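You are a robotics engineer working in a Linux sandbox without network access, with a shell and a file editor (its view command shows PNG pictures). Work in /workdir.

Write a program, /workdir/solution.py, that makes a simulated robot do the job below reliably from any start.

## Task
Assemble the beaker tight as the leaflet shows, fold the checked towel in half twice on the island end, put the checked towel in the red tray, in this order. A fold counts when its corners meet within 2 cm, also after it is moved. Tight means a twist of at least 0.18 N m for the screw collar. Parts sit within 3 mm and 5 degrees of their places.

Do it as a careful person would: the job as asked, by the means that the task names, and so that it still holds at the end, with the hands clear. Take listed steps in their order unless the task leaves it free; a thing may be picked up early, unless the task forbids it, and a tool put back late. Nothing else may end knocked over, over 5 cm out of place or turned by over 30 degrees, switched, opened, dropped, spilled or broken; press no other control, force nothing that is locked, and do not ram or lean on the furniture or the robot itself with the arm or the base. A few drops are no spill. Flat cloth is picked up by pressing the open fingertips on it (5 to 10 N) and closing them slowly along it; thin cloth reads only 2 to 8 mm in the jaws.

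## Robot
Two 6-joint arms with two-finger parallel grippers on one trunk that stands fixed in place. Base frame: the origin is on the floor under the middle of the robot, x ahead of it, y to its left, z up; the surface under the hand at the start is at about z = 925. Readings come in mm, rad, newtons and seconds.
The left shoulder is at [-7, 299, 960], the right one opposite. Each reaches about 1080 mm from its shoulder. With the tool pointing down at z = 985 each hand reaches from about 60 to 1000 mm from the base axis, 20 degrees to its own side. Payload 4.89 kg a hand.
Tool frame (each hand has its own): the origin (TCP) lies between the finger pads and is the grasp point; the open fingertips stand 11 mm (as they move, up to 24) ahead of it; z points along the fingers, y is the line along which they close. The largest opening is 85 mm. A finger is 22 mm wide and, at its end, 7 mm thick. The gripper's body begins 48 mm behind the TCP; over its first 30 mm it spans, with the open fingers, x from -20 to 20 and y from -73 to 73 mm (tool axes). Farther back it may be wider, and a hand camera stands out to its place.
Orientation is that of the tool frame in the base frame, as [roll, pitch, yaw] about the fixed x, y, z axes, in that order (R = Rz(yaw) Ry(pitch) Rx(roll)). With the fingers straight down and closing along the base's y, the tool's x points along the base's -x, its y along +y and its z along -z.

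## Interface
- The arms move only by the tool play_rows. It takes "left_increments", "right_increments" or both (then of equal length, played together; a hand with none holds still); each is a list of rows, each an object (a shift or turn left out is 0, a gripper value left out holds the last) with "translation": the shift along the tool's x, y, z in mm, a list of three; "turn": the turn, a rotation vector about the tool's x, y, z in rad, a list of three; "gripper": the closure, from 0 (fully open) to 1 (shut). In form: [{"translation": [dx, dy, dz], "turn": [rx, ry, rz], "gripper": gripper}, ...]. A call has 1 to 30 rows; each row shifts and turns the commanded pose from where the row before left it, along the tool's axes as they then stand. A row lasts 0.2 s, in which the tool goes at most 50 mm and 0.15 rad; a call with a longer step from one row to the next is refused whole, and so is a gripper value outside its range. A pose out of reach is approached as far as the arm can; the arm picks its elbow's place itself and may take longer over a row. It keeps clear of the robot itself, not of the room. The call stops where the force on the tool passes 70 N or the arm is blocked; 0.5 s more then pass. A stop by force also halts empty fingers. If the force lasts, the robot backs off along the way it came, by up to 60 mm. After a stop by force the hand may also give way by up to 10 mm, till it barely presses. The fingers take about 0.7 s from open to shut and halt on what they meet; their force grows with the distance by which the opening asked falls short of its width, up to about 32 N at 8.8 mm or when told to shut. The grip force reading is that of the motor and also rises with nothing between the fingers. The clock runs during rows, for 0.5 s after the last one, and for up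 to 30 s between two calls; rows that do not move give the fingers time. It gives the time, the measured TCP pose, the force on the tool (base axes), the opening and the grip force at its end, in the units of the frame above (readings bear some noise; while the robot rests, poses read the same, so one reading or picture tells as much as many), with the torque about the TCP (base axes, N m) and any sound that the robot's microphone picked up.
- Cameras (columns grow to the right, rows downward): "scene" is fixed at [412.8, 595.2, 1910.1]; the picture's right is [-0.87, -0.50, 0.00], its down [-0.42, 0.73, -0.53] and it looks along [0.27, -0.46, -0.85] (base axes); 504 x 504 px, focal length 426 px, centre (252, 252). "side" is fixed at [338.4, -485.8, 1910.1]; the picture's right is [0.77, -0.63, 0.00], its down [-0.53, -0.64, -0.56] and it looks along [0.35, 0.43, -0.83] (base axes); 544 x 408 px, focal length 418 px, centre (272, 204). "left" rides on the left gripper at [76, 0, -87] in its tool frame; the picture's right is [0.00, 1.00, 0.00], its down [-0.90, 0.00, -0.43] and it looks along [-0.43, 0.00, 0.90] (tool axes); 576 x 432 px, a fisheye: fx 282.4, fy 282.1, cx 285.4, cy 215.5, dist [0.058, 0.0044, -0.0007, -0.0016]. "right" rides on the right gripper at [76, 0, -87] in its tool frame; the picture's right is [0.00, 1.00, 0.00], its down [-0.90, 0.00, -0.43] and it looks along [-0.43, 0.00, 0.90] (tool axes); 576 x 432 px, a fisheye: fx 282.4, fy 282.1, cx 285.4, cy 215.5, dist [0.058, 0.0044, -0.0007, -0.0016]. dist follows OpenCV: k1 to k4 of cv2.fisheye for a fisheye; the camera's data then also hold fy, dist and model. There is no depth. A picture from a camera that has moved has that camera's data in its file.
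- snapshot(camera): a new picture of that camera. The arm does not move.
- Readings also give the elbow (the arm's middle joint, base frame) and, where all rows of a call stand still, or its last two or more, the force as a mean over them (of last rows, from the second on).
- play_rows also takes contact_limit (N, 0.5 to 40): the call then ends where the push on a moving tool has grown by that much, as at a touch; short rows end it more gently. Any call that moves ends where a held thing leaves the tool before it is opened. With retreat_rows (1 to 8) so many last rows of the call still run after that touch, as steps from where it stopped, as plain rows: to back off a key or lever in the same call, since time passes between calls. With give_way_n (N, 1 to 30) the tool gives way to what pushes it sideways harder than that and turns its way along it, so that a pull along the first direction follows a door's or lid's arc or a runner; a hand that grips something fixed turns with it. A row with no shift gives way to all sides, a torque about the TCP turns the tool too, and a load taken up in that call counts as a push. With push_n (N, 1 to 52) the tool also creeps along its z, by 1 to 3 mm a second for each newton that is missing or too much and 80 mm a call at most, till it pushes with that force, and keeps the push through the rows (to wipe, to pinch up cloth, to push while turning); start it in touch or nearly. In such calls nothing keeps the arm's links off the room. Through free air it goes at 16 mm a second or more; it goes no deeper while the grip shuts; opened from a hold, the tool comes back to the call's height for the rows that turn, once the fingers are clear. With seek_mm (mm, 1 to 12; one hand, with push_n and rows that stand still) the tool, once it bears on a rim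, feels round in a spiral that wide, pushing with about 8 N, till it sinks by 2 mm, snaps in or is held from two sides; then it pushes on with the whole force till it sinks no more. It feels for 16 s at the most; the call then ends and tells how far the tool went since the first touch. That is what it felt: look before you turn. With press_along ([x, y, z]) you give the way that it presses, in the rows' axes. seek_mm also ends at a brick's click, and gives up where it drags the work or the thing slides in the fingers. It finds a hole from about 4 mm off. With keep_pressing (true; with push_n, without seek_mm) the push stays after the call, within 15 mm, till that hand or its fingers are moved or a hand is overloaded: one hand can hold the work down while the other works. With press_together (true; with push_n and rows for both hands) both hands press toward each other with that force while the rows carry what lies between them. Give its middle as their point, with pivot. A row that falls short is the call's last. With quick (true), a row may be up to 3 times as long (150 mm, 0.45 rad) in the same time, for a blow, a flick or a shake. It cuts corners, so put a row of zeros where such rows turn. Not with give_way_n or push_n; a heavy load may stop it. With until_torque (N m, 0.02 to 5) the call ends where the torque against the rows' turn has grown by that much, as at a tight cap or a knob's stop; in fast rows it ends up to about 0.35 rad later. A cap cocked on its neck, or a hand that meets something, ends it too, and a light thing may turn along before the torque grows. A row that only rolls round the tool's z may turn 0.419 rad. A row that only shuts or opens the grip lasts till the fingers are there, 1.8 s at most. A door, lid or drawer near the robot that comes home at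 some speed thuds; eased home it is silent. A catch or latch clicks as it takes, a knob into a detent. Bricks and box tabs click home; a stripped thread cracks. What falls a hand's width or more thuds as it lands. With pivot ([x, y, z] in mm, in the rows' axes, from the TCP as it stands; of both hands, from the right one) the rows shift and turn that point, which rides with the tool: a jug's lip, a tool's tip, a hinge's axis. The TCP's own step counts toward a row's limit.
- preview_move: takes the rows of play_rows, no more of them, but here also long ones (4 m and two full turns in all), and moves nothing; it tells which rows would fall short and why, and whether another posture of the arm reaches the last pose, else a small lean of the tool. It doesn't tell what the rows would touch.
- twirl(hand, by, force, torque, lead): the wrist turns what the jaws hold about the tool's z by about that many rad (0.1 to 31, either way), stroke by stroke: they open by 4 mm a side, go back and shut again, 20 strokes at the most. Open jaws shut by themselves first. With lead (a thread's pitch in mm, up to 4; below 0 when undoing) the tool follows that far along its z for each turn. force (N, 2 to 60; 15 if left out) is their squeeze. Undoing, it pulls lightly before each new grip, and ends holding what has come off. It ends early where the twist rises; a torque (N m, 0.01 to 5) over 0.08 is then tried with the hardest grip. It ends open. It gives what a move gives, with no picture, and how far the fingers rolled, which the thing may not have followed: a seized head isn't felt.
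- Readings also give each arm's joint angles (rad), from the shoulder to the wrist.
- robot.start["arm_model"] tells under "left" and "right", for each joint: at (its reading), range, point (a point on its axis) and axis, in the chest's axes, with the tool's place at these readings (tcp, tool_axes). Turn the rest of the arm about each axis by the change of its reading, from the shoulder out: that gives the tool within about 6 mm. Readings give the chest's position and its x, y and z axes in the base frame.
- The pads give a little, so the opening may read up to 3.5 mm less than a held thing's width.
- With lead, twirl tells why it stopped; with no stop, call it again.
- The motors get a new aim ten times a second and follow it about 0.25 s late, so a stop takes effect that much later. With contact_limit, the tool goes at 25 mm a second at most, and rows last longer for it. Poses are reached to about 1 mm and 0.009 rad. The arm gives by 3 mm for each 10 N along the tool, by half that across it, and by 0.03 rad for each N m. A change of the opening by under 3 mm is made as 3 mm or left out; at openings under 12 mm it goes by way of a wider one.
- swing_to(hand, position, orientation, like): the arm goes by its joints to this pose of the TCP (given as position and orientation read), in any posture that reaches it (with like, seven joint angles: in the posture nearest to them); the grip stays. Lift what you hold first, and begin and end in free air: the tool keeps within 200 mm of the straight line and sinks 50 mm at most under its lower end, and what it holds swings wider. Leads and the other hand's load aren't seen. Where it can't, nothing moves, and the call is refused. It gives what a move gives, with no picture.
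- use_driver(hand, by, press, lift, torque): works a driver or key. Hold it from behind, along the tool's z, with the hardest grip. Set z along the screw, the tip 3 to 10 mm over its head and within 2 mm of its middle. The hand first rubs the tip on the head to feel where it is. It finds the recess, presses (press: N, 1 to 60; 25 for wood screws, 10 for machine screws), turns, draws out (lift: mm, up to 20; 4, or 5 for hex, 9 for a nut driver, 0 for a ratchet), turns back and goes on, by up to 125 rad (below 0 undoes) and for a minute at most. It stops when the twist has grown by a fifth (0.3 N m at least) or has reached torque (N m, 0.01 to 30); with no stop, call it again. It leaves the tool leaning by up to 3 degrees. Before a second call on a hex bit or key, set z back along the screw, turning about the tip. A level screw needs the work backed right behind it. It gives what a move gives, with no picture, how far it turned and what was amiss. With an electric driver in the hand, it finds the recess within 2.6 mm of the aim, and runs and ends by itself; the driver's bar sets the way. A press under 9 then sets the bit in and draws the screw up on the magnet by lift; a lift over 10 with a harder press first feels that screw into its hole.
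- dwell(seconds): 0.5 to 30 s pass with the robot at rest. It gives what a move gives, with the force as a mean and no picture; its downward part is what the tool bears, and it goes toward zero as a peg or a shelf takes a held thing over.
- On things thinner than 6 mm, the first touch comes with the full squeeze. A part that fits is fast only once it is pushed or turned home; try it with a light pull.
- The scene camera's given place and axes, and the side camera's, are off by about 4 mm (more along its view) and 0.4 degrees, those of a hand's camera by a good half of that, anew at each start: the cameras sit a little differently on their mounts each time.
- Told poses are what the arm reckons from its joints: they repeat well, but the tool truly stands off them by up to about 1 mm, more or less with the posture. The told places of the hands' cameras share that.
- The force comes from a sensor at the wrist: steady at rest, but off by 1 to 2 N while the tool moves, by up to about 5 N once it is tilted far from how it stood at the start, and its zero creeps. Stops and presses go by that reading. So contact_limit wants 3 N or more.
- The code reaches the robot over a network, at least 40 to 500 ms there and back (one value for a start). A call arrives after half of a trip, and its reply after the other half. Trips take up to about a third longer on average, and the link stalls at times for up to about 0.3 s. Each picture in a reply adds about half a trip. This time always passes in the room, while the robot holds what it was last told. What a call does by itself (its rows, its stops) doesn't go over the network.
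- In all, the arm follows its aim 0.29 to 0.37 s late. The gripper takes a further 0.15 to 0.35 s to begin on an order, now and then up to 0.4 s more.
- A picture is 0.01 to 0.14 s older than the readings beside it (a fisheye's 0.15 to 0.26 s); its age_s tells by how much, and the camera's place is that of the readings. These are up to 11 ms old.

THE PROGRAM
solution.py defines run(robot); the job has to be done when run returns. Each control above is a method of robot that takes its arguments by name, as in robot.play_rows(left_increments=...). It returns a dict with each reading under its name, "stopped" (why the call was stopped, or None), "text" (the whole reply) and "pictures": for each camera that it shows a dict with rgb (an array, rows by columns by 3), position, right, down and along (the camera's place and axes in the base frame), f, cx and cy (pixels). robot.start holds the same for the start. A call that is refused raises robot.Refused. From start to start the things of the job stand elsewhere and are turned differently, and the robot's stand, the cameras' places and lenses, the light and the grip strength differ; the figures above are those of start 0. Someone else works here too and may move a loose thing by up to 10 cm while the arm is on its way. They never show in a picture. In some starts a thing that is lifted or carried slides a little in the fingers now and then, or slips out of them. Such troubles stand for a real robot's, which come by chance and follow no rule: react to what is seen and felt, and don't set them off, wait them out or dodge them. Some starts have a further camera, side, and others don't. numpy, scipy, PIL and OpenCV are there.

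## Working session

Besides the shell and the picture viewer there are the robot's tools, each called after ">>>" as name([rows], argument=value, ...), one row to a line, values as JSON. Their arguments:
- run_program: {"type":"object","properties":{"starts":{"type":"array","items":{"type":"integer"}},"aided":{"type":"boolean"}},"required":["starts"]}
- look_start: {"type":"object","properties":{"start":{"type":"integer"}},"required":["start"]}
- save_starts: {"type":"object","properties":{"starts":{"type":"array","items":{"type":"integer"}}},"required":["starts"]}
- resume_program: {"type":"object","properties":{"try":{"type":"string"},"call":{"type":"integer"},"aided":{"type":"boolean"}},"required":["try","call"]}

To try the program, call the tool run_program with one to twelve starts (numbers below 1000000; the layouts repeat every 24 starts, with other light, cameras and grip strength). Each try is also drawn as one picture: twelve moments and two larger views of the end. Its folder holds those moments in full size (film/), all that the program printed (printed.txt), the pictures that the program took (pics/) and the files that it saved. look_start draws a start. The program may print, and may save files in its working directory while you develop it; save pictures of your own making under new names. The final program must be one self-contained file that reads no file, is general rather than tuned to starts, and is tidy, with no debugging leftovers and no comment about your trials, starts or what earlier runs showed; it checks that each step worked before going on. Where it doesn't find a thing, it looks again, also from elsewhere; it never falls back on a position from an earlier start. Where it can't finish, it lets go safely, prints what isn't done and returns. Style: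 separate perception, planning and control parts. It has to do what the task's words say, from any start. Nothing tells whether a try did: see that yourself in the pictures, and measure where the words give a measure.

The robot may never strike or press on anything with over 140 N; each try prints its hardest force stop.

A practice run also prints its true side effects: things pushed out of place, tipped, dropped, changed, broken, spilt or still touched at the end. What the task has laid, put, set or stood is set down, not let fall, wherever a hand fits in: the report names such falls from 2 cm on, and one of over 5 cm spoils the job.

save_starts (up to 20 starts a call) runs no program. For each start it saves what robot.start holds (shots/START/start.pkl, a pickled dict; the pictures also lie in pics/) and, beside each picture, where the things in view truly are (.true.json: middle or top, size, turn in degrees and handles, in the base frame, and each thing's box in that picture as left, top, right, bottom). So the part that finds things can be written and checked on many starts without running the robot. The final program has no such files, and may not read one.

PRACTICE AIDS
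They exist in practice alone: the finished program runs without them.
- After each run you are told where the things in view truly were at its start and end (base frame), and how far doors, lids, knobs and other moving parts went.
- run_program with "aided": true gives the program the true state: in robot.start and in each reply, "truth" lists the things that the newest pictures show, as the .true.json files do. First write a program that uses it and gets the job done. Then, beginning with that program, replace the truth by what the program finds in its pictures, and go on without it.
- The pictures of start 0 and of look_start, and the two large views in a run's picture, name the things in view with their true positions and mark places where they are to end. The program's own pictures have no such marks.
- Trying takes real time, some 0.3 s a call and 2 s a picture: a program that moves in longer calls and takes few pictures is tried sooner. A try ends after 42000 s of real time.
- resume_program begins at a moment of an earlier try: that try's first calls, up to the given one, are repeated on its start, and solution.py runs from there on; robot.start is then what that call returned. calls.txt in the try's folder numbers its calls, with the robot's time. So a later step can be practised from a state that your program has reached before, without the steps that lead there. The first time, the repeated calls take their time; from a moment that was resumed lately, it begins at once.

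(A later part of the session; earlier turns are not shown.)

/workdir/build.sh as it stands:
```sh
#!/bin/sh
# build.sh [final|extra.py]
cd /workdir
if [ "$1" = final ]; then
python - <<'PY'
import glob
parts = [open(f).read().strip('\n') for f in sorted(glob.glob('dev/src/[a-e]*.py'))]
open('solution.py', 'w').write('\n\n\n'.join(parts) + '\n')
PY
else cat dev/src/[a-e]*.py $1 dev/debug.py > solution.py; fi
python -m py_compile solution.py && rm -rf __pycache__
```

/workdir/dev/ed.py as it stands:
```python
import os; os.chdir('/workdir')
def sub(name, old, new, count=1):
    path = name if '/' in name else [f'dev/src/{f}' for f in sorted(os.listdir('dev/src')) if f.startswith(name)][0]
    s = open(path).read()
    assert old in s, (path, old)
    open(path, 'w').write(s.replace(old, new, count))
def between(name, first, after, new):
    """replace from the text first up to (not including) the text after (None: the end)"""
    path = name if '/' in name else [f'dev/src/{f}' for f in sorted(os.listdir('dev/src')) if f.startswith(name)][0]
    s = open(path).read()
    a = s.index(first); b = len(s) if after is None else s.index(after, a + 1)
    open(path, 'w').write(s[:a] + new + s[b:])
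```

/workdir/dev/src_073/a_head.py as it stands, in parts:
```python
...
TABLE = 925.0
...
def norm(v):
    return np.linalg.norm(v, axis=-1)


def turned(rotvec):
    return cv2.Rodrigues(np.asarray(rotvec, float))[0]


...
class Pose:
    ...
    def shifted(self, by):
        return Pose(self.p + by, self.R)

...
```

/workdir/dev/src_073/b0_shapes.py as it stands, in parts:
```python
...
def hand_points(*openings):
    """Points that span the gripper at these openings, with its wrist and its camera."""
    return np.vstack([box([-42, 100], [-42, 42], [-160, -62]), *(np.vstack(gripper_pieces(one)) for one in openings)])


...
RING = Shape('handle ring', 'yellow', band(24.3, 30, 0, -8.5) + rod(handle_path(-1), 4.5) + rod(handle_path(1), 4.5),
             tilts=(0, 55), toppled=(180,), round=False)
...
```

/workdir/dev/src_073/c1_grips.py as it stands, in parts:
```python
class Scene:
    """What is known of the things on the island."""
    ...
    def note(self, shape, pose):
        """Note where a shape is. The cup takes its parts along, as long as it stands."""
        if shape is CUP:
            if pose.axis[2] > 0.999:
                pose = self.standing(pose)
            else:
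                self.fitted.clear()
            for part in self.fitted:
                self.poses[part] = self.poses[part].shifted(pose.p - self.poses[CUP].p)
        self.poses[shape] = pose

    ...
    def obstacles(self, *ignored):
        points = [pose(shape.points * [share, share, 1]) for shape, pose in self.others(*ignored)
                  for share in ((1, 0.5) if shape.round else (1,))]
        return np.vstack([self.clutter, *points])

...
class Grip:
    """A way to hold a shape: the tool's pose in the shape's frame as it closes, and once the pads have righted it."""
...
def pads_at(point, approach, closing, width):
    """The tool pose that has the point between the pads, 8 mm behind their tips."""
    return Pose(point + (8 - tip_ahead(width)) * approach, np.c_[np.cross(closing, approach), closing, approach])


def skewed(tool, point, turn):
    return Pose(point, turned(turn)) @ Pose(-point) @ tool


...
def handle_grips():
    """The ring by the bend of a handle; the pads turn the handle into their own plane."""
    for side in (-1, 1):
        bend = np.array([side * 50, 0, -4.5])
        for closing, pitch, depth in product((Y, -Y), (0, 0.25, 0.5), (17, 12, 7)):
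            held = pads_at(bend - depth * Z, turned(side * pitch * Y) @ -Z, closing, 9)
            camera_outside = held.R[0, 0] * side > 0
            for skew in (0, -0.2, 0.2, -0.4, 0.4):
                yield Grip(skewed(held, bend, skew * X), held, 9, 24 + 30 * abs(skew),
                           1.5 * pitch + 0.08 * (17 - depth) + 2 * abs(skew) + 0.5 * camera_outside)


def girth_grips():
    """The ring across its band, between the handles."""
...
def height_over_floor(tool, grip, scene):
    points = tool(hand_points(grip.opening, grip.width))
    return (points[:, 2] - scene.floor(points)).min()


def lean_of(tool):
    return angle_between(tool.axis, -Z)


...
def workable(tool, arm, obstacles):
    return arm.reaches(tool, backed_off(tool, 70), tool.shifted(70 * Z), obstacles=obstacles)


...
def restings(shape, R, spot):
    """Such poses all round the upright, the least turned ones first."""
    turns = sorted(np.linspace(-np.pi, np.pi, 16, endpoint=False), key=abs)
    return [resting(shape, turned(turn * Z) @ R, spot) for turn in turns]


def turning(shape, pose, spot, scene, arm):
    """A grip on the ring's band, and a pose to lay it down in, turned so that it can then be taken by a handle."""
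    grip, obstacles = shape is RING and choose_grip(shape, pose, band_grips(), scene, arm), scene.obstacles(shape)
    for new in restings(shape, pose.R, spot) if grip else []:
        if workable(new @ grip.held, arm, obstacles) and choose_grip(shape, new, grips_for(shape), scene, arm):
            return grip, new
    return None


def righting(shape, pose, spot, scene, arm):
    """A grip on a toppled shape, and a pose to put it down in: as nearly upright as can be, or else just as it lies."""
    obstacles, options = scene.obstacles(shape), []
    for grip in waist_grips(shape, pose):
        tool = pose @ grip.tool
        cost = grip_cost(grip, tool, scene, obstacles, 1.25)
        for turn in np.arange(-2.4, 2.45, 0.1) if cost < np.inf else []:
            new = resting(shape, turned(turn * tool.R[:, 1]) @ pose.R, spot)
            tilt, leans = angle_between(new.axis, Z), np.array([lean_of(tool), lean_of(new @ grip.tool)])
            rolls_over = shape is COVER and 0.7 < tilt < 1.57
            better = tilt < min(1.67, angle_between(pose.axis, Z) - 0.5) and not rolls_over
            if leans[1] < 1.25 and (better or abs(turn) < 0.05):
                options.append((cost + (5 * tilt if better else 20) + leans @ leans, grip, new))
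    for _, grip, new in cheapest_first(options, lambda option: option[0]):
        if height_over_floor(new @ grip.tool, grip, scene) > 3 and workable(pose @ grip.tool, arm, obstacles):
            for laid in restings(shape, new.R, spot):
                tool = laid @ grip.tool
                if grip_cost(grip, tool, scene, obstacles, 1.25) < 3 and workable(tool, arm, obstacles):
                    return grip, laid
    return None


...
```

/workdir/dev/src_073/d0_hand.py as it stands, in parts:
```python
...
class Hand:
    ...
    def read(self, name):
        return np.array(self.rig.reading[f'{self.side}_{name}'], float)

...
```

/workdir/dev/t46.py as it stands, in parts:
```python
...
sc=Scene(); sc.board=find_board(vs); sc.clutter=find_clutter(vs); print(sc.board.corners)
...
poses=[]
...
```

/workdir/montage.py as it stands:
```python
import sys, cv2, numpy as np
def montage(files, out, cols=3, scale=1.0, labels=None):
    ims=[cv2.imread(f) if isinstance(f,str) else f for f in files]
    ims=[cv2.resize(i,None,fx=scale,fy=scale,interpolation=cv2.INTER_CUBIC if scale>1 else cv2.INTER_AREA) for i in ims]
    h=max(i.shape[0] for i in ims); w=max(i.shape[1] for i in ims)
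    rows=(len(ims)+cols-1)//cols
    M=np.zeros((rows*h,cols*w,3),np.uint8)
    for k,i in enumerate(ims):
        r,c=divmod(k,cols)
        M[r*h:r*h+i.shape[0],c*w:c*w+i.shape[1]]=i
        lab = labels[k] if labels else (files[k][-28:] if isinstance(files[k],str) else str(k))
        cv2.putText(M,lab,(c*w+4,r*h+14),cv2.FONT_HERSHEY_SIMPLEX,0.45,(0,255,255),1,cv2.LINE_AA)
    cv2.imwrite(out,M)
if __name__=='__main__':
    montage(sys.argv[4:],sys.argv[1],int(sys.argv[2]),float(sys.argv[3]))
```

```bash
cd /workdir && cat > dev/t47.py <<'E'
exec(open('/workdir/dev/t46.py').read().split("pickle.dump")[0])
pose=poses[0]; obst=sc.obstacles(RING)
rows=[]
for side in (-1,1):
  bend = np.array([side * 50, 0, -4.5])
  print('bend',pose(bend))
  for closing, pitch, depth in product((Y, -Y), (0, 0.25, 0.5), (17, 12, 7)):
    held = pads_at(bend - depth * Z, turned(side * pitch * Y) @ -Z, closing, 9)
    for skew in (0,-.2,.2,-.4,.4,-.55,.55):
        g=Grip(skewed(held, bend, skew * X), held, 9, 24 + 30 * abs(skew),0)
        t=pose@g.tool
        if lean_of(t)<1.1 and side==1:
            pts=t(hand_points(g.opening,g.width)); k=pts[:,2].argmin()
            rows.append((round(height_over_floor(t,g,sc),1),side,closing[1],pitch,depth,skew,round(lean_of(t),2),hand_points(g.opening,g.width)[k].round().tolist(),workable(t,arm,obst)))
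for r in sorted(rows,key=lambda r:-r[0])[:24]: print(r)
print(pose(RING.points)[np.argsort(pose(RING.points)[:,2])[:6]], RING.points[np.argsort(pose(RING.points)[:,2])[:6]])
for g in girth_grips():
    t=pose@g.tool
    if lean_of(t)<1.1 and height_over_floor(t,g,sc)>-6: print('girth',lean_of(t),height_over_floor(t,g,sc))
E
time python dev/t47.py; grep -h "take handle ring" runs/07[12]*/log.txt | awk '{print $7,$9,$11}' | sort | uniq -c | sort -k3 -n | head -60
```

```text
0.9075587817358672
[[ 638.73 -417.99  937.  ]
 [ 948.9  -401.88  937.  ]
 [ 937.69 -185.94  937.  ]
 [ 627.51 -202.05  937.  ]]
spot [ 513.73 -262.99  925.  ]
100 [ 511.71 -261.92  940.35] tilt 58.3262305559333 axis bearing 15.889078332090769 low 923.2318837569497 0.6438460463906341 False
135 [ 513.56 -263.59  940.39] tilt 58.161180256621265 axis bearing 15.847673660959428 low 923.3602966958252 0.5758068063409261 False
169 [ 513.45 -263.7   940.46] tilt 58.15427405442148 axis bearing 15.758162847930095 low 923.4345336246881 0.6213305856473671 False
1507 [ 514.44 -263.29  940.21] tilt 58.292119902953246 axis bearing 30.440809664613937 low 923.1158296845458 0.6356874215565218 False
bend [ 541.81 -305.34  950.84]
bend [ 514.41 -209.17  950.88]
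(np.float64(0.6), 1, np.float64(1.0), 0, 7, -0.55, 0.47, [11.0, -27.0, 22.0], True)
(np.float64(0.6), 1, np.float64(-1.0), 0, 7, -0.55, 0.47, [-11.0, 27.0, 22.0], True)
(np.float64(-0.4), 1, np.float64(1.0), 0, 7, 0, 1.02, [8.0, -25.0, 17.0], True)
(np.float64(-0.4), 1, np.float64(-1.0), 0, 7, 0, 1.02, [-8.0, 25.0, 17.0], True)
(np.float64(-0.9), 1, np.float64(1.0), 0, 7, -0.2, 0.82, [11.0, -22.0, 23.0], True)
(np.float64(-0.9), 1, np.float64(-1.0), 0, 7, -0.2, 0.82, [-11.0, 22.0, 23.0], True)
(np.float64(-1.0), 1, np.float64(1.0), 0, 7, -0.4, 0.62, [11.0, -25.0, 23.0], True)
(np.float64(-1.0), 1, np.float64(-1.0), 0, 7, -0.4, 0.62, [-11.0, 25.0, 23.0], True)
(np.float64(-1.4), 1, np.float64(1.0), 0.25, 7, 0, 1.04, [-8.0, -25.0, 17.0], True)
(np.float64(-1.4), 1, np.float64(-1.0), 0.25, 7, 0, 1.04, [8.0, 25.0, 17.0], True)
(np.float64(-1.6), 1, np.float64(1.0), 0.25, 7, -0.55, 0.53, [-11.0, -27.0, 22.0], True)
(np.float64(-1.6), 1, np.float64(-1.0), 0.25, 7, -0.55, 0.53, [11.0, 27.0, 22.0], True)
(np.float64(-2.6), 1, np.float64(1.0), 0.25, 7, -0.2, 0.85, [-11.0, -22.0, 23.0], True)
(np.float64(-2.6), 1, np.float64(-1.0), 0.25, 7, -0.2, 0.85, [11.0, 22.0, 23.0], True)
(np.float64(-3.0), 1, np.float64(1.0), 0, 12, 0, 1.02, [8.0, -25.0, 17.0], True)
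(np.float64(-3.0), 1, np.float64(1.0), 0.25, 7, -0.4, 0.66, [-11.0, -25.0, 23.0], True)
(np.float64(-3.0), 1, np.float64(-1.0), 0, 12, 0, 1.02, [-8.0, 25.0, 17.0], True)
(np.float64(-3.0), 1, np.float64(-1.0), 0.25, 7, -0.4, 0.66, [11.0, 25.0, 23.0], True)
(np.float64(-3.4), 1, np.float64(1.0), 0.5, 7, -0.55, 0.67, [-11.0, -27.0, 22.0], True)
(np.float64(-3.4), 1, np.float64(-1.0), 0.5, 7, -0.55, 0.67, [11.0, 27.0, 22.0], True)
(np.float64(-3.8), 1, np.float64(1.0), 0, 12, -0.55, 0.47, [11.0, -27.0, 22.0], True)
(np.float64(-3.8), 1, np.float64(-1.0), 0, 12, -0.55, 0.47, [-11.0, 27.0, 22.0], True)
(np.float64(-3.9), 1, np.float64(1.0), 0.5, 7, -0.2, 0.93, [-11.0, -22.0, 23.0], True)
(np.float64(-3.9), 1, np.float64(-1.0), 0.5, 7, -0.2, 0.93, [11.0, 22.0, 23.0], True)
[[ 539.98 -253.86  923.23]
 [ 509.41 -321.22  923.65]
 [ 478.5  -212.73  923.69]
 [ 541.29 -259.57  923.72]
 [ 538.09 -248.32  923.72]
 [ 509.7  -323.47  924.14]] [[ -0.   -30.    -8.5 ]
 [-56.4   -4.5  -49.  ]
 [ 56.4   -4.5  -49.  ]
 [ -5.85 -29.42  -8.5 ]
 [  5.85 -29.42  -8.5 ]
 [-58.65  -3.9  -49.03]]
      1 8.90 0.62 -0.10
      1 8.80 0.74 -0.10
      1 8.70 1.10 -0.90
      1 59.90 5.22 -0.20
      1 60.20 5.52 -1.00
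      1 8.80 5.60 -0.10
      1 9.00 6.08 -0.60
      1 8.80 6.38 -0.80
      1 8.80 6.62 -0.80
      1 8.90 6.62 -0.30
      1 8.80 6.73 -0.50
      1 8.80 6.82 -0.20
      1 8.80 6.83 -0.90
      1 8.80 6.93 0.20
      1 60.00 16.10 -0.70
      1 60.10 16.39 -0.70
      1 8.70 27.84 1.40
      1 9.00 31.91 -1.80
      1 9.10 35.90 1.00
      1 9.20 48.00 -0.40
      1 9.20 52.63 1.00
      1 8.80 53.00 1.10
      1 8.80 53.25 1.40
      1 9.40 53.35 1.80
      1 8.80 53.59 -1.30
      1 9.00 58.82 -0.20
      1 8.70 60.16 -0.70
real	0m6.356s
user	0m6.463s
sys	0m0.100s
```

```bash
cd /workdir && python - <<'E'
import sys,glob; sys.path[:0]=['/workdir']
from montage import montage
for s,out in ((18,'a'),(15,'b')):
    F=sorted(glob.glob(f'runs/073_start{s}/pics/*_right.png'),key=lambda f:int(f.split('/')[-1].split('_')[0]))
    N=[f.split('/')[-1].split('_')[0] for f in F]
    print(s,len(F),' '.join(N))
    F,N=F[8:-6],N[8:-6]
    k=2 if s==18 else 1
    montage(F[::k],f'v/{out}.png',8,0.33,N[::k])
E
```

```text
18 104 000 010 013 017 021 025 029 035 045 049 061 066 073 083 087 099 104 110 119 122 134 137 143 152 155 167 171 177 186 189 200 203 209 218 221 232 236 242 251 254 264 268 273 282 285 295 299 304 313 316 326 330 335 343 347 357 361 367 375 378 389 392 397 403 406 409 415 432 435 439 442 447 455 458 461 473 477 480 484 489 497 500 503 515 519 524 541 558 578 581 586 594 596 599 602 611 629 638 649 664 675 684 695 704
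15 73 000 010 014 018 022 026 031 038 045 050 054 059 066 073 078 091 094 101 110 113 122 127 133 142 146 157 160 167 176 180 183 194 199 202 205 211 219 223 233 237 242 251 254 257 268 271 275 279 284 292 296 299 309 314 319 336 354 374 377 382 390 392 396 399 414 424 430 441 455 466 475 488 496
```

View /workdir/v/a.png

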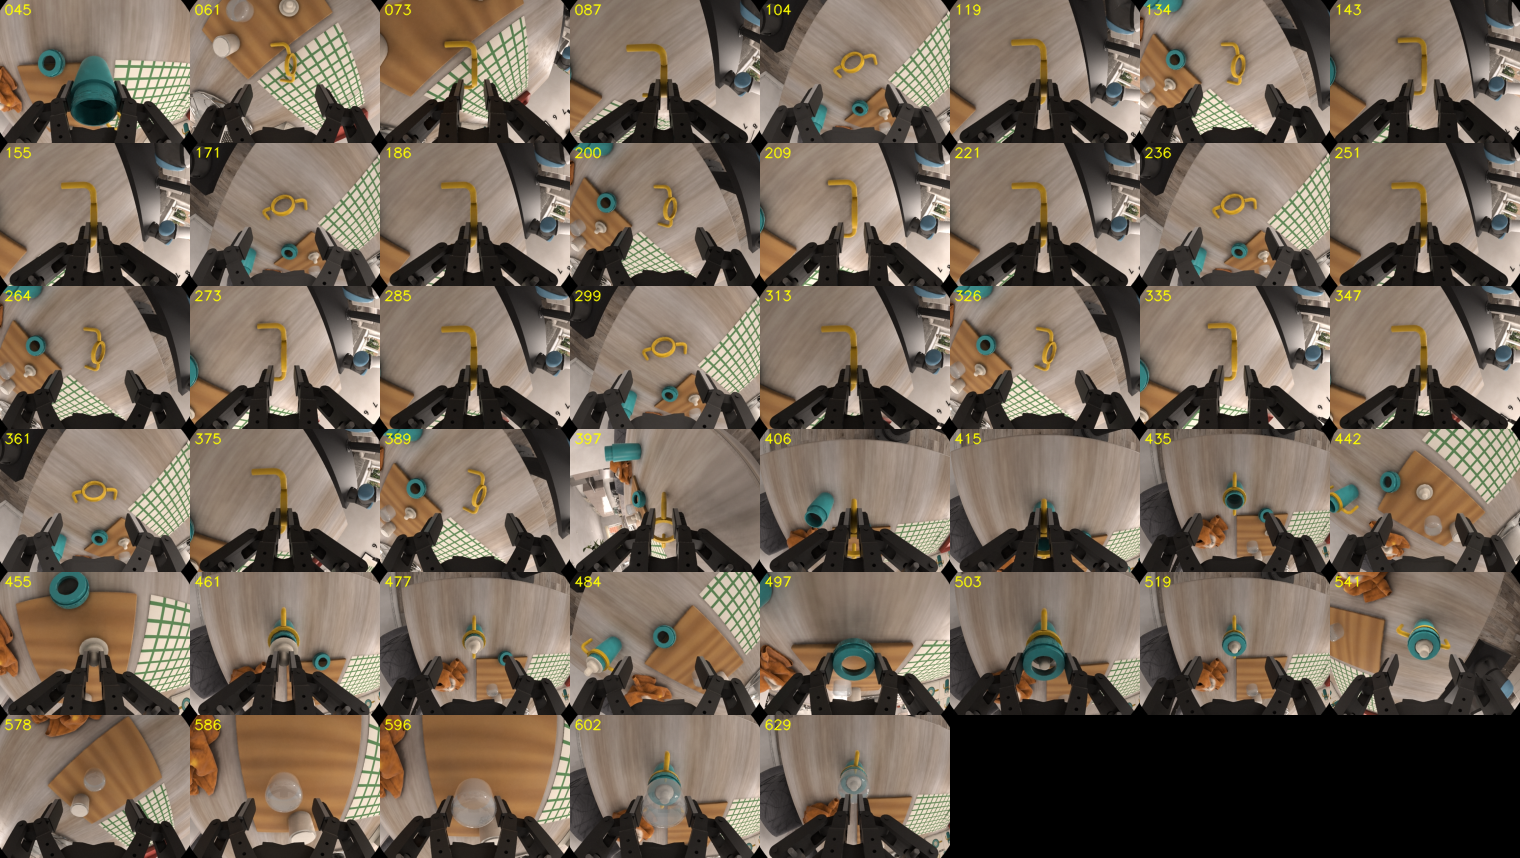

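View /workdir/v/b.png

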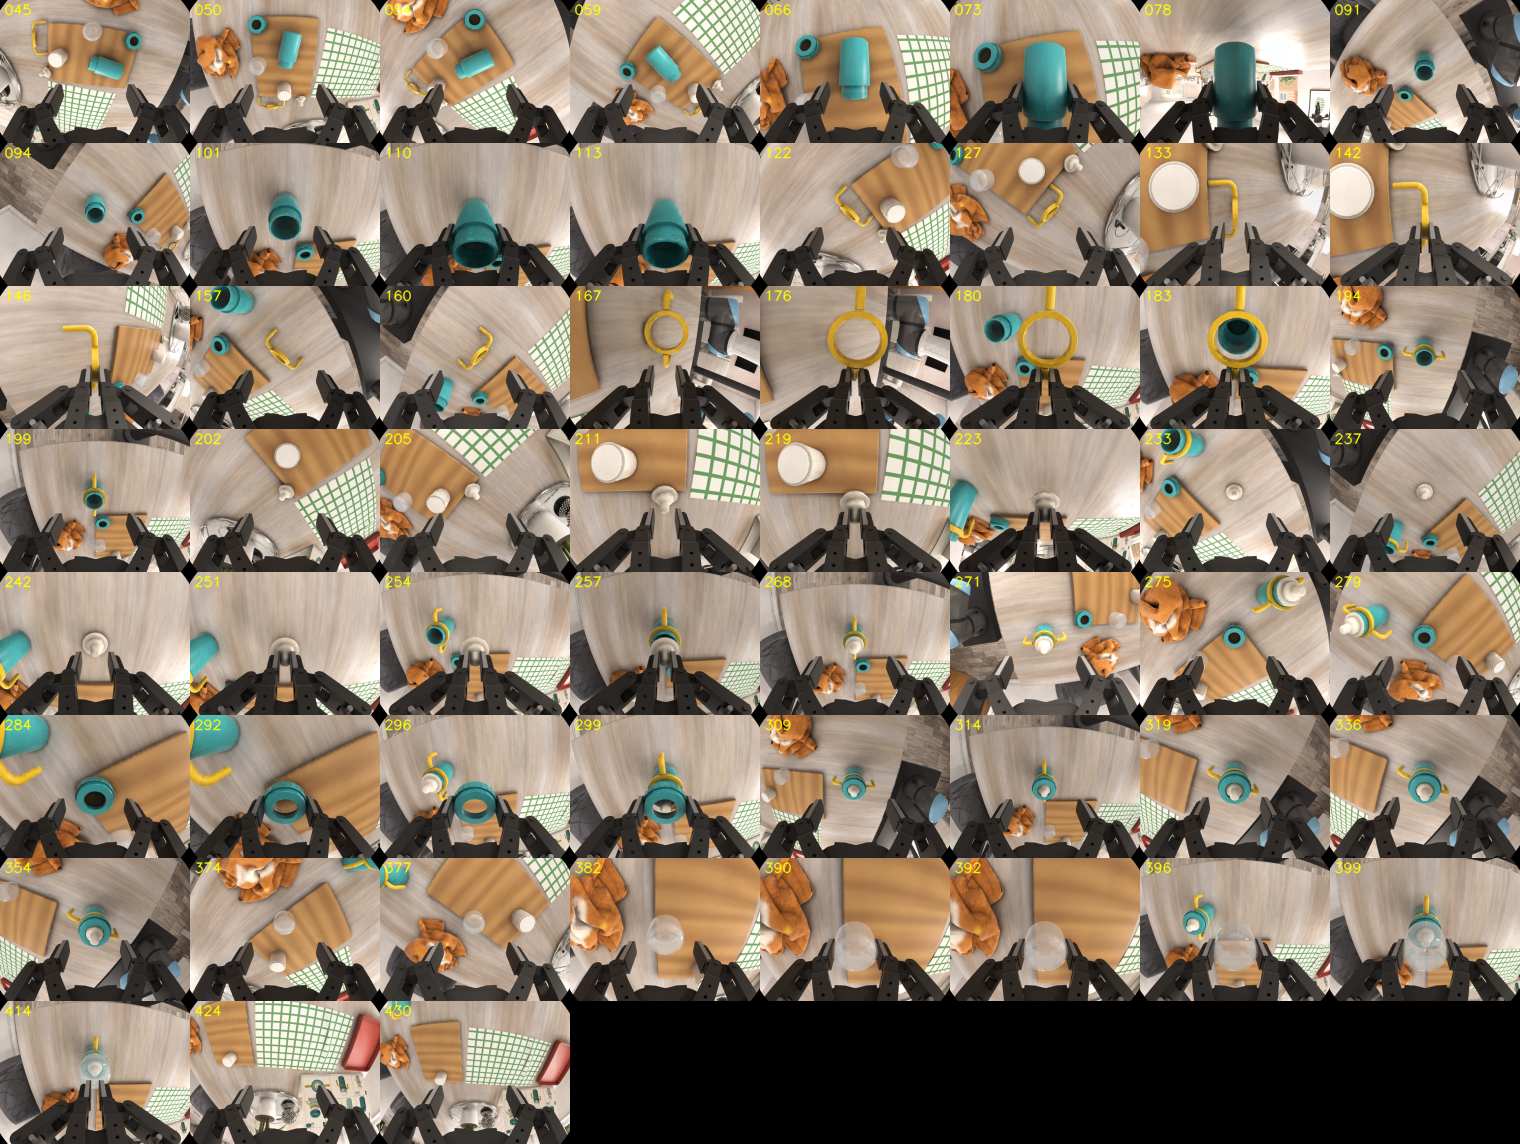

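```bash
cd /workdir && python - <<'E'
import sys,glob; sys.path[:0]=['/workdir']
from montage import montage
n=['031','038','045']
montage([f'runs/073_start15/pics/{i}_right.png' for i in n],'v/a.png',3,0.8,n)
E
sed -n 30,48p runs/073_start15/calls.txt | tr '\n' ';'
python - <<'E'
exec(open('/workdir/dev/ed.py').read())
sub('c1','''        """Note where a shape is. The cup takes its parts along, as long as it stands."""
''','''        """Note where a shape is, never lower than on the island. The cup takes its parts along, as long as it stands."""
        pose = pose.shifted(max(TABLE - pose(shape.points)[:, 2].min(), 0) * Z)
''')
sub('c1','''            for skew in (0, -0.2, 0.2, -0.4, 0.4):
                yield Grip(skewed(held, bend, skew * X), held, 9, 24 + 30 * abs(skew),
                           1.5 * pitch + 0.08 * (17 - depth) + 2 * abs(skew) + 0.5 * camera_outside)
''','''            cost = 1.5 * pitch + 0.08 * (17 - depth) + 0.5 * camera_outside
            for skew, spare in product((0, -0.2, 0.2, -0.4, 0.4), (15, 10)):
                yield Grip(skewed(held, bend, skew * X), held, 9, 9 + spare + 30 * abs(skew),
                           cost + 2 * abs(skew) + 0.9 * (spare < 15))
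''')
sub('c1','''def turning(shape''','''def other_restings(shape, pose, R, spot):
    """Those of them that are not much like the pose that the shape already has."""
    return [new for new in restings(shape, R, spot) if norm(new(shape.points) - pose(shape.points)).max() > 20]


def turning(shape''')
sub('c1','for new in restings(shape, pose.R, spot) if grip else []:','for new in other_restings(shape, pose, pose.R, spot) if grip else []:')
sub('c1','for laid in restings(shape, new.R, spot):','for laid in other_restings(shape, pose, new.R, spot):')
E
awk 'length>120' dev/src/*.py; python dev/t46.py
```

```text
30 62.2 s play_rows;31 69.2 s play_rows;32 70.4 s play_rows;33 72.0 s play_rows;34 73.2 s play_rows;35 73.6 s snapshot;36 80.8 s play_rows;37 81.9 s play_rows;38 83.1 s play_rows;39 83.5 s snapshot;40 87.3 s play_rows;41 88.5 s play_rows;42 88.9 s snapshot;43 96.1 s play_rows;44 97.7 s play_rows;45 98.8 s play_rows;46 99.2 s snapshot;47 102.6 s play_rows;48 106.4 s play_rows;        """Note where a shape is, never lower than on the island. The cup takes its parts along, as long as it stands."""
0.9075587817358672
[[ 638.73 -417.99  937.  ]
 [ 948.9  -401.88  937.  ]
 [ 937.69 -185.94  937.  ]
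 [ 627.51 -202.05  937.  ]]
spot [ 513.73 -262.99  925.  ]
100 [ 511.71 -261.92  940.35] tilt 58.3262305559333 axis bearing 15.889078332090769 low 923.2318837569497 0.6438460463906341 True
135 [ 513.56 -263.59  940.39] tilt 58.161180256621265 axis bearing 15.847673660959428 low 923.3602966958252 0.5758068063409261 True
169 [ 513.45 -263.7   940.46] tilt 58.15427405442148 axis bearing 15.758162847930095 low 923.4345336246881 0.6213305856473671 True
1507 [ 514.44 -263.29  940.21] tilt 58.292119902953246 axis bearing 30.440809664613937 low 923.1158296845458 0.6356874215565218 True
1   2.1   1.8   2.0   2.4   2.0   1.9   1.8   1.9   1.7   1.8   1.5   1.5   1.5   1.5   1.6   1.6
0   3.0   3.0   2.0   3.3   2.9   2.0   1.8   1.9   1.7   1.8   1.5   1.5   1.5   1.5   1.6   1.6
-1   3.0   3.0   2.9   3.4   2.9   2.8   2.7   2.8   2.6   2.7   2.4   2.4   2.4   2.4   2.5   2.8
-2   -     -     2.9   -     -     -     -     -     2.6   2.7   2.4   2.4   2.4   2.4   2.5   -  
-3   -     -     -     -     -     -     -     -     -     -     -     -     -     -     -     -  
```

View /workdir/v/a.png

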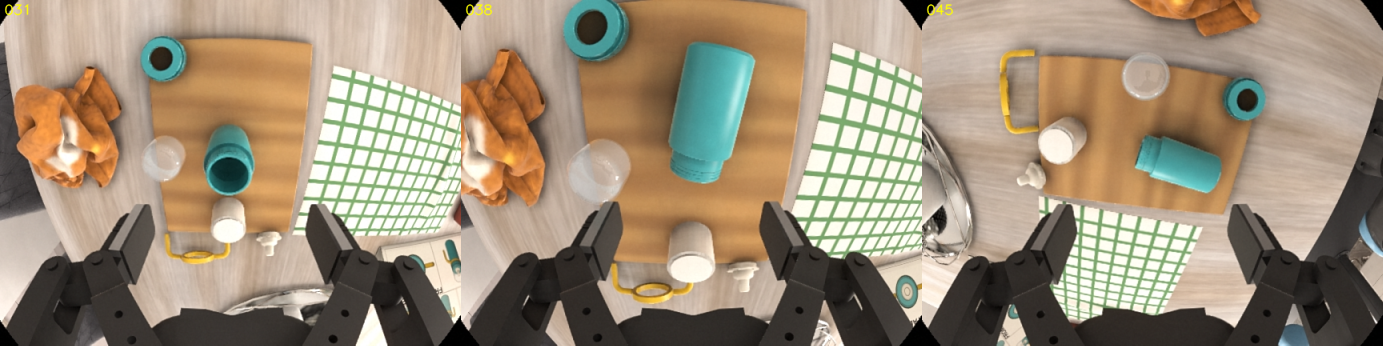

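```bash
cd /workdir && sed -n 24,36p runs/073_start15/calls.txt | tr '\n' ';'; python - <<'E'
exec(open('/workdir/dev/ed.py').read())
sub('c1','''"""Note where a shape is, never lower than on the island. The cup takes its parts along, as long as it stands."""''','''"""Note where a shape is, never sunk into the island. The cup takes its parts along, as long as it stands."""''')
E
cat > solution.py <<'E'
def run(robot):
    print(robot.start.get('right_position'), robot.start.get('stopped'), robot.start.get('right_ft_force'))
    print([l for l in robot.start.get('text', '').splitlines() if l.startswith('heard')])
    robot.snapshot(camera='right')
    robot.snapshot(camera='scene')
E
```

```text
24 52.0 s snapshot;25 54.3 s play_rows;26 56.3 s play_rows;27 58.8 s play_rows;28 60.0 s play_rows;29 60.4 s snapshot;30 62.2 s play_rows;31 69.2 s play_rows;32 70.4 s play_rows;33 72.0 s play_rows;34 73.2 s play_rows;35 73.6 s snapshot;36 80.8 s play_rows;
```

>>> resume_program(try="073_start15", call=30)

```text
start 15: the program ran to its end; ended at 64 s after 2 calls; force stops 0; side effects: none; picture: runs/075_start15/film.png
truly, at the start (base frame, mm): beaker cup middle [677.0, -374.0, 990.0], turned -51.0 degrees; handle ring middle [872.0, -432.0, 941.0], turned -87.0 degrees; spout middle [860.0, -302.0, 951.0], turned -96.0 degrees; screw collar middle [560.0, -458.0, 948.0], turned 105.0 degrees; spout cover middle [695.0, -466.0, 959.0], turned 135.0 degrees; checked towel middle [730.0, -34.0, 926.0], its own corners [[600.0, 184.0, 926.0], [562.0, -226.0, 926.0], [861.0, -253.0, 926.0], [896.0, 157.0, 926.0]], 100% lying open; island end top [640.0, -162.0, 925.0], turned -90.0 degrees; tray top [725.0, 301.0, 929.0], turned -94.0 degrees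; drying board middle [690.0, -374.0, 957.0], turned -90.0 degrees
truly, at the end (base frame, mm): beaker cup middle [638.0, -360.0, 965.0], turned -102.0 degrees; handle ring middle [872.0, -432.0, 941.0], turned -87.0 degrees; spout middle [860.0, -302.0, 951.0], turned -96.0 degrees; screw collar middle [560.0, -458.0, 948.0], turned 105.0 degrees; spout cover middle [695.0, -466.0, 959.0], turned 135.0 degrees; checked towel middle [730.0, -34.0, 926.0], its own corners [[600.0, 184.0, 926.0], [562.0, -226.0, 926.0], [861.0, -253.0, 926.0], [896.0, 157.0, 926.0]], 100% lying open; island end top [640.0, -162.0, 925.0], turned -90.0 degrees; tray top [725.0, 301.0, 929.0], turned -94.0 degrees; drying board middle [690.0, -374.0, 957.0], turned -90.0 degrees; orange t-shirt middle [661.0, -639.0, 955.0], its own corners (two of the hem, then the upper outer ends) [[629.0, -650.0, 934.0], [655.0, -657.0, 926.0], [719.0, -725.0, 926.0], [634.0, -539.0, 927.0]], the middle of its top edge [705.0, -622.0, 927.0], 21% lying open; red tray middle [725.0, 301.0, 942.0], turned -94.0 degrees
[676.9, -374.3, 1096.2] None [0.2, 0.2, -0.7]
[]
```

>>> resume_program(try="073_start15", call=32)

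```text
start 15: the program ran to its end; ended at 72 s after 2 calls; force stops 0; side effects: none; picture: runs/076_start15/film.png
truly, at the start (base frame, mm): beaker cup middle [677.0, -374.0, 990.0], turned -51.0 degrees; handle ring middle [872.0, -432.0, 941.0], turned -87.0 degrees; spout middle [860.0, -302.0, 951.0], turned -96.0 degrees; screw collar middle [560.0, -458.0, 948.0], turned 105.0 degrees; spout cover middle [695.0, -466.0, 959.0], turned 135.0 degrees; checked towel middle [730.0, -34.0, 926.0], its own corners [[600.0, 184.0, 926.0], [562.0, -226.0, 926.0], [861.0, -253.0, 926.0], [896.0, 157.0, 926.0]], 100% lying open; island end top [640.0, -162.0, 925.0], turned -90.0 degrees; tray top [725.0, 301.0, 929.0], turned -94.0 degrees; drying board middle [690.0, -374.0, 957.0], turned -90.0 degrees
truly, at the end (base frame, mm): beaker cup middle [638.0, -360.0, 965.0], turned -102.0 degrees; handle ring middle [872.0, -432.0, 941.0], turned -87.0 degrees; spout middle [860.0, -302.0, 951.0], turned -96.0 degrees; screw collar middle [560.0, -458.0, 948.0], turned 105.0 degrees; spout cover middle [695.0, -466.0, 959.0], turned 135.0 degrees; checked towel middle [730.0, -34.0, 926.0], its own corners [[600.0, 184.0, 926.0], [562.0, -226.0, 926.0], [861.0, -253.0, 926.0], [896.0, 157.0, 926.0]], 100% lying open; island end top [640.0, -162.0, 925.0], turned -90.0 degrees; tray top [725.0, 301.0, 929.0], turned -94.0 degrees; drying board middle [690.0, -374.0, 957.0], turned -90.0 degrees; orange t-shirt middle [661.0, -639.0, 955.0], its own corners (two of the hem, then the upper outer ends) [[629.0, -650.0, 934.0], [655.0, -657.0, 926.0], [719.0, -725.0, 926.0], [634.0, -539.0, 927.0]], the middle of its top edge [705.0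, -622.0, 927.0], 21% lying open; red tray middle [725.0, 301.0, 942.0], turned -94.0 degrees
[679.7, -399.4, 1157.5] None [0.3, 0.2, -0.6]
[]
```

>>> resume_program(try="073_start15", call=25)

```text
start 15: the program ran to its end; ended at 56 s after 2 calls; force stops 0; side effects: none; picture: runs/077_start15/film.png
truly, at the start (base frame, mm): beaker cup middle [677.0, -374.0, 990.0], turned -51.0 degrees; handle ring middle [872.0, -432.0, 941.0], turned -87.0 degrees; spout middle [860.0, -302.0, 951.0], turned -96.0 degrees; screw collar middle [560.0, -458.0, 948.0], turned 105.0 degrees; spout cover middle [695.0, -466.0, 959.0], turned 135.0 degrees; checked towel middle [730.0, -34.0, 926.0], its own corners [[600.0, 184.0, 926.0], [562.0, -226.0, 926.0], [861.0, -253.0, 926.0], [896.0, 157.0, 926.0]], 100% lying open; island end top [640.0, -162.0, 925.0], turned -90.0 degrees; tray top [725.0, 301.0, 929.0], turned -94.0 degrees; drying board middle [690.0, -374.0, 957.0], turned -90.0 degrees
truly, at the end (base frame, mm): beaker cup middle [677.0, -374.0, 990.0], turned -51.0 degrees; handle ring middle [872.0, -432.0, 941.0], turned -87.0 degrees; spout middle [860.0, -302.0, 951.0], turned -96.0 degrees; screw collar middle [560.0, -458.0, 948.0], turned 105.0 degrees; spout cover middle [695.0, -466.0, 959.0], turned 135.0 degrees; checked towel middle [730.0, -34.0, 926.0], its own corners [[600.0, 184.0, 926.0], [562.0, -226.0, 926.0], [861.0, -253.0, 926.0], [896.0, 157.0, 926.0]], 100% lying open; island end top [640.0, -162.0, 925.0], turned -90.0 degrees; tray top [725.0, 301.0, 929.0], turned -94.0 degrees; drying board middle [690.0, -374.0, 957.0], turned -90.0 degrees; orange t-shirt middle [661.0, -639.0, 955.0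], its own corners (two of the hem, then the upper outer ends) [[629.0, -650.0, 934.0], [655.0, -657.0, 926.0], [719.0, -725.0, 926.0], [634.0, -539.0, 927.0]], the middle of its top edge [705.0, -622.0, 927.0], 21% lying open; red tray middle [725.0, 301.0, 942.0], turned -94.0 degrees
[650.5, -373.0, 1158.7] None [0.7, -0.5, -0.5]
[]
```

>>> resume_program(try="073_start15", call=26)

```text
start 15: the program ran to its end; ended at 58 s after 2 calls; force stops 0; side effects: none; picture: runs/078_start15/film.png
truly, at the start (base frame, mm): beaker cup middle [677.0, -374.0, 990.0], turned -51.0 degrees; handle ring middle [872.0, -432.0, 941.0], turned -87.0 degrees; spout middle [860.0, -302.0, 951.0], turned -96.0 degrees; screw collar middle [560.0, -458.0, 948.0], turned 105.0 degrees; spout cover middle [695.0, -466.0, 959.0], turned 135.0 degrees; checked towel middle [730.0, -34.0, 926.0], its own corners [[600.0, 184.0, 926.0], [562.0, -226.0, 926.0], [861.0, -253.0, 926.0], [896.0, 157.0, 926.0]], 100% lying open; island end top [640.0, -162.0, 925.0], turned -90.0 degrees; tray top [725.0, 301.0, 929.0], turned -94.0 degrees; drying board middle [690.0, -374.0, 957.0], turned -90.0 degrees
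truly, at the end (base frame, mm): beaker cup middle [638.0, -360.0, 965.0], turned -102.0 degrees; handle ring middle [872.0, -432.0, 941.0], turned -87.0 degrees; spout middle [860.0, -302.0, 951.0], turned -96.0 degrees; screw collar middle [560.0, -458.0, 948.0], turned 105.0 degrees; spout cover middle [695.0, -466.0, 959.0], turned 135.0 degrees; checked towel middle [730.0, -34.0, 926.0], its own corners [[600.0, 184.0, 926.0], [562.0, -226.0, 926.0], [861.0, -253.0, 926.0], [896.0, 157.0, 926.0]], 100% lying open; island end top [640.0, -162.0, 925.0], turned -90.0 degrees; tray top [725.0, 301.0, 929.0], turned -94.0 degrees; drying board middle [690.0, -374.0, 957.0], turned -90.0 degrees; orange t-shirt middle [661.0, -639.0, 955.0], its own corners (two of the hem, then the upper outer ends) [[629.0, -650.0, 934.0], [655.0, -657.0, 926.0], [719.0, -725.0, 926.0], [634.0, -539.0, 927.0]], the middle of its top edge [705.0, -622.0, 927.0], 21% lying open; red tray middle [725.0, 301.0, 942.0], turned -94.0 degrees
[676.9, -374.3, 1095.9] None [-0.1, 0.0, -0.1]
[]
```

```bash
cd /workdir && ./build.sh
wc -l solution.py; cat dev/sum.py
```

```text
2213 solution.py
"""sum.py NNN : short summary of full runs"""
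import sys, glob, re
for d in sorted(glob.glob(f'/workdir/runs/{sys.argv[1]}_start*'), key=lambda d: int(d.split('start')[1])):
    L = open(d + '/log.txt').read().splitlines(); out = []
    for l in L:
        n = l[:4].strip(); t = l[12:].strip()
        if 'TROUBLE' in l or 'CRASH' in l or 'Error' in l: out.append(f'[{n} {t[:90]}]')
        elif t.startswith('!!') and 'heard' not in t and 'push on' not in t and 'torque' not in t and 'touch' not in t: out.append(f'({n} {t[3:75]})')
        elif t.startswith('survey folds'): out.append('f' + t.split()[2])
        elif t.startswith('true') and 'max' in t: m = re.search(r'd03 (\d+) d12 (\d+) max (\d+) top (\d+)', t); out.append('/'.join(m.groups()[1:]))
        elif t.startswith('pinch'): out.append('p' + ','.join(re.findall(r'(?:left|right) ([\d.]+)', t)))
        elif t.startswith('faces'): out.append('F' + t.split()[1])
        elif t.startswith('end;'): out.append(t)
    print(d.split('/')[-1], *out)
```

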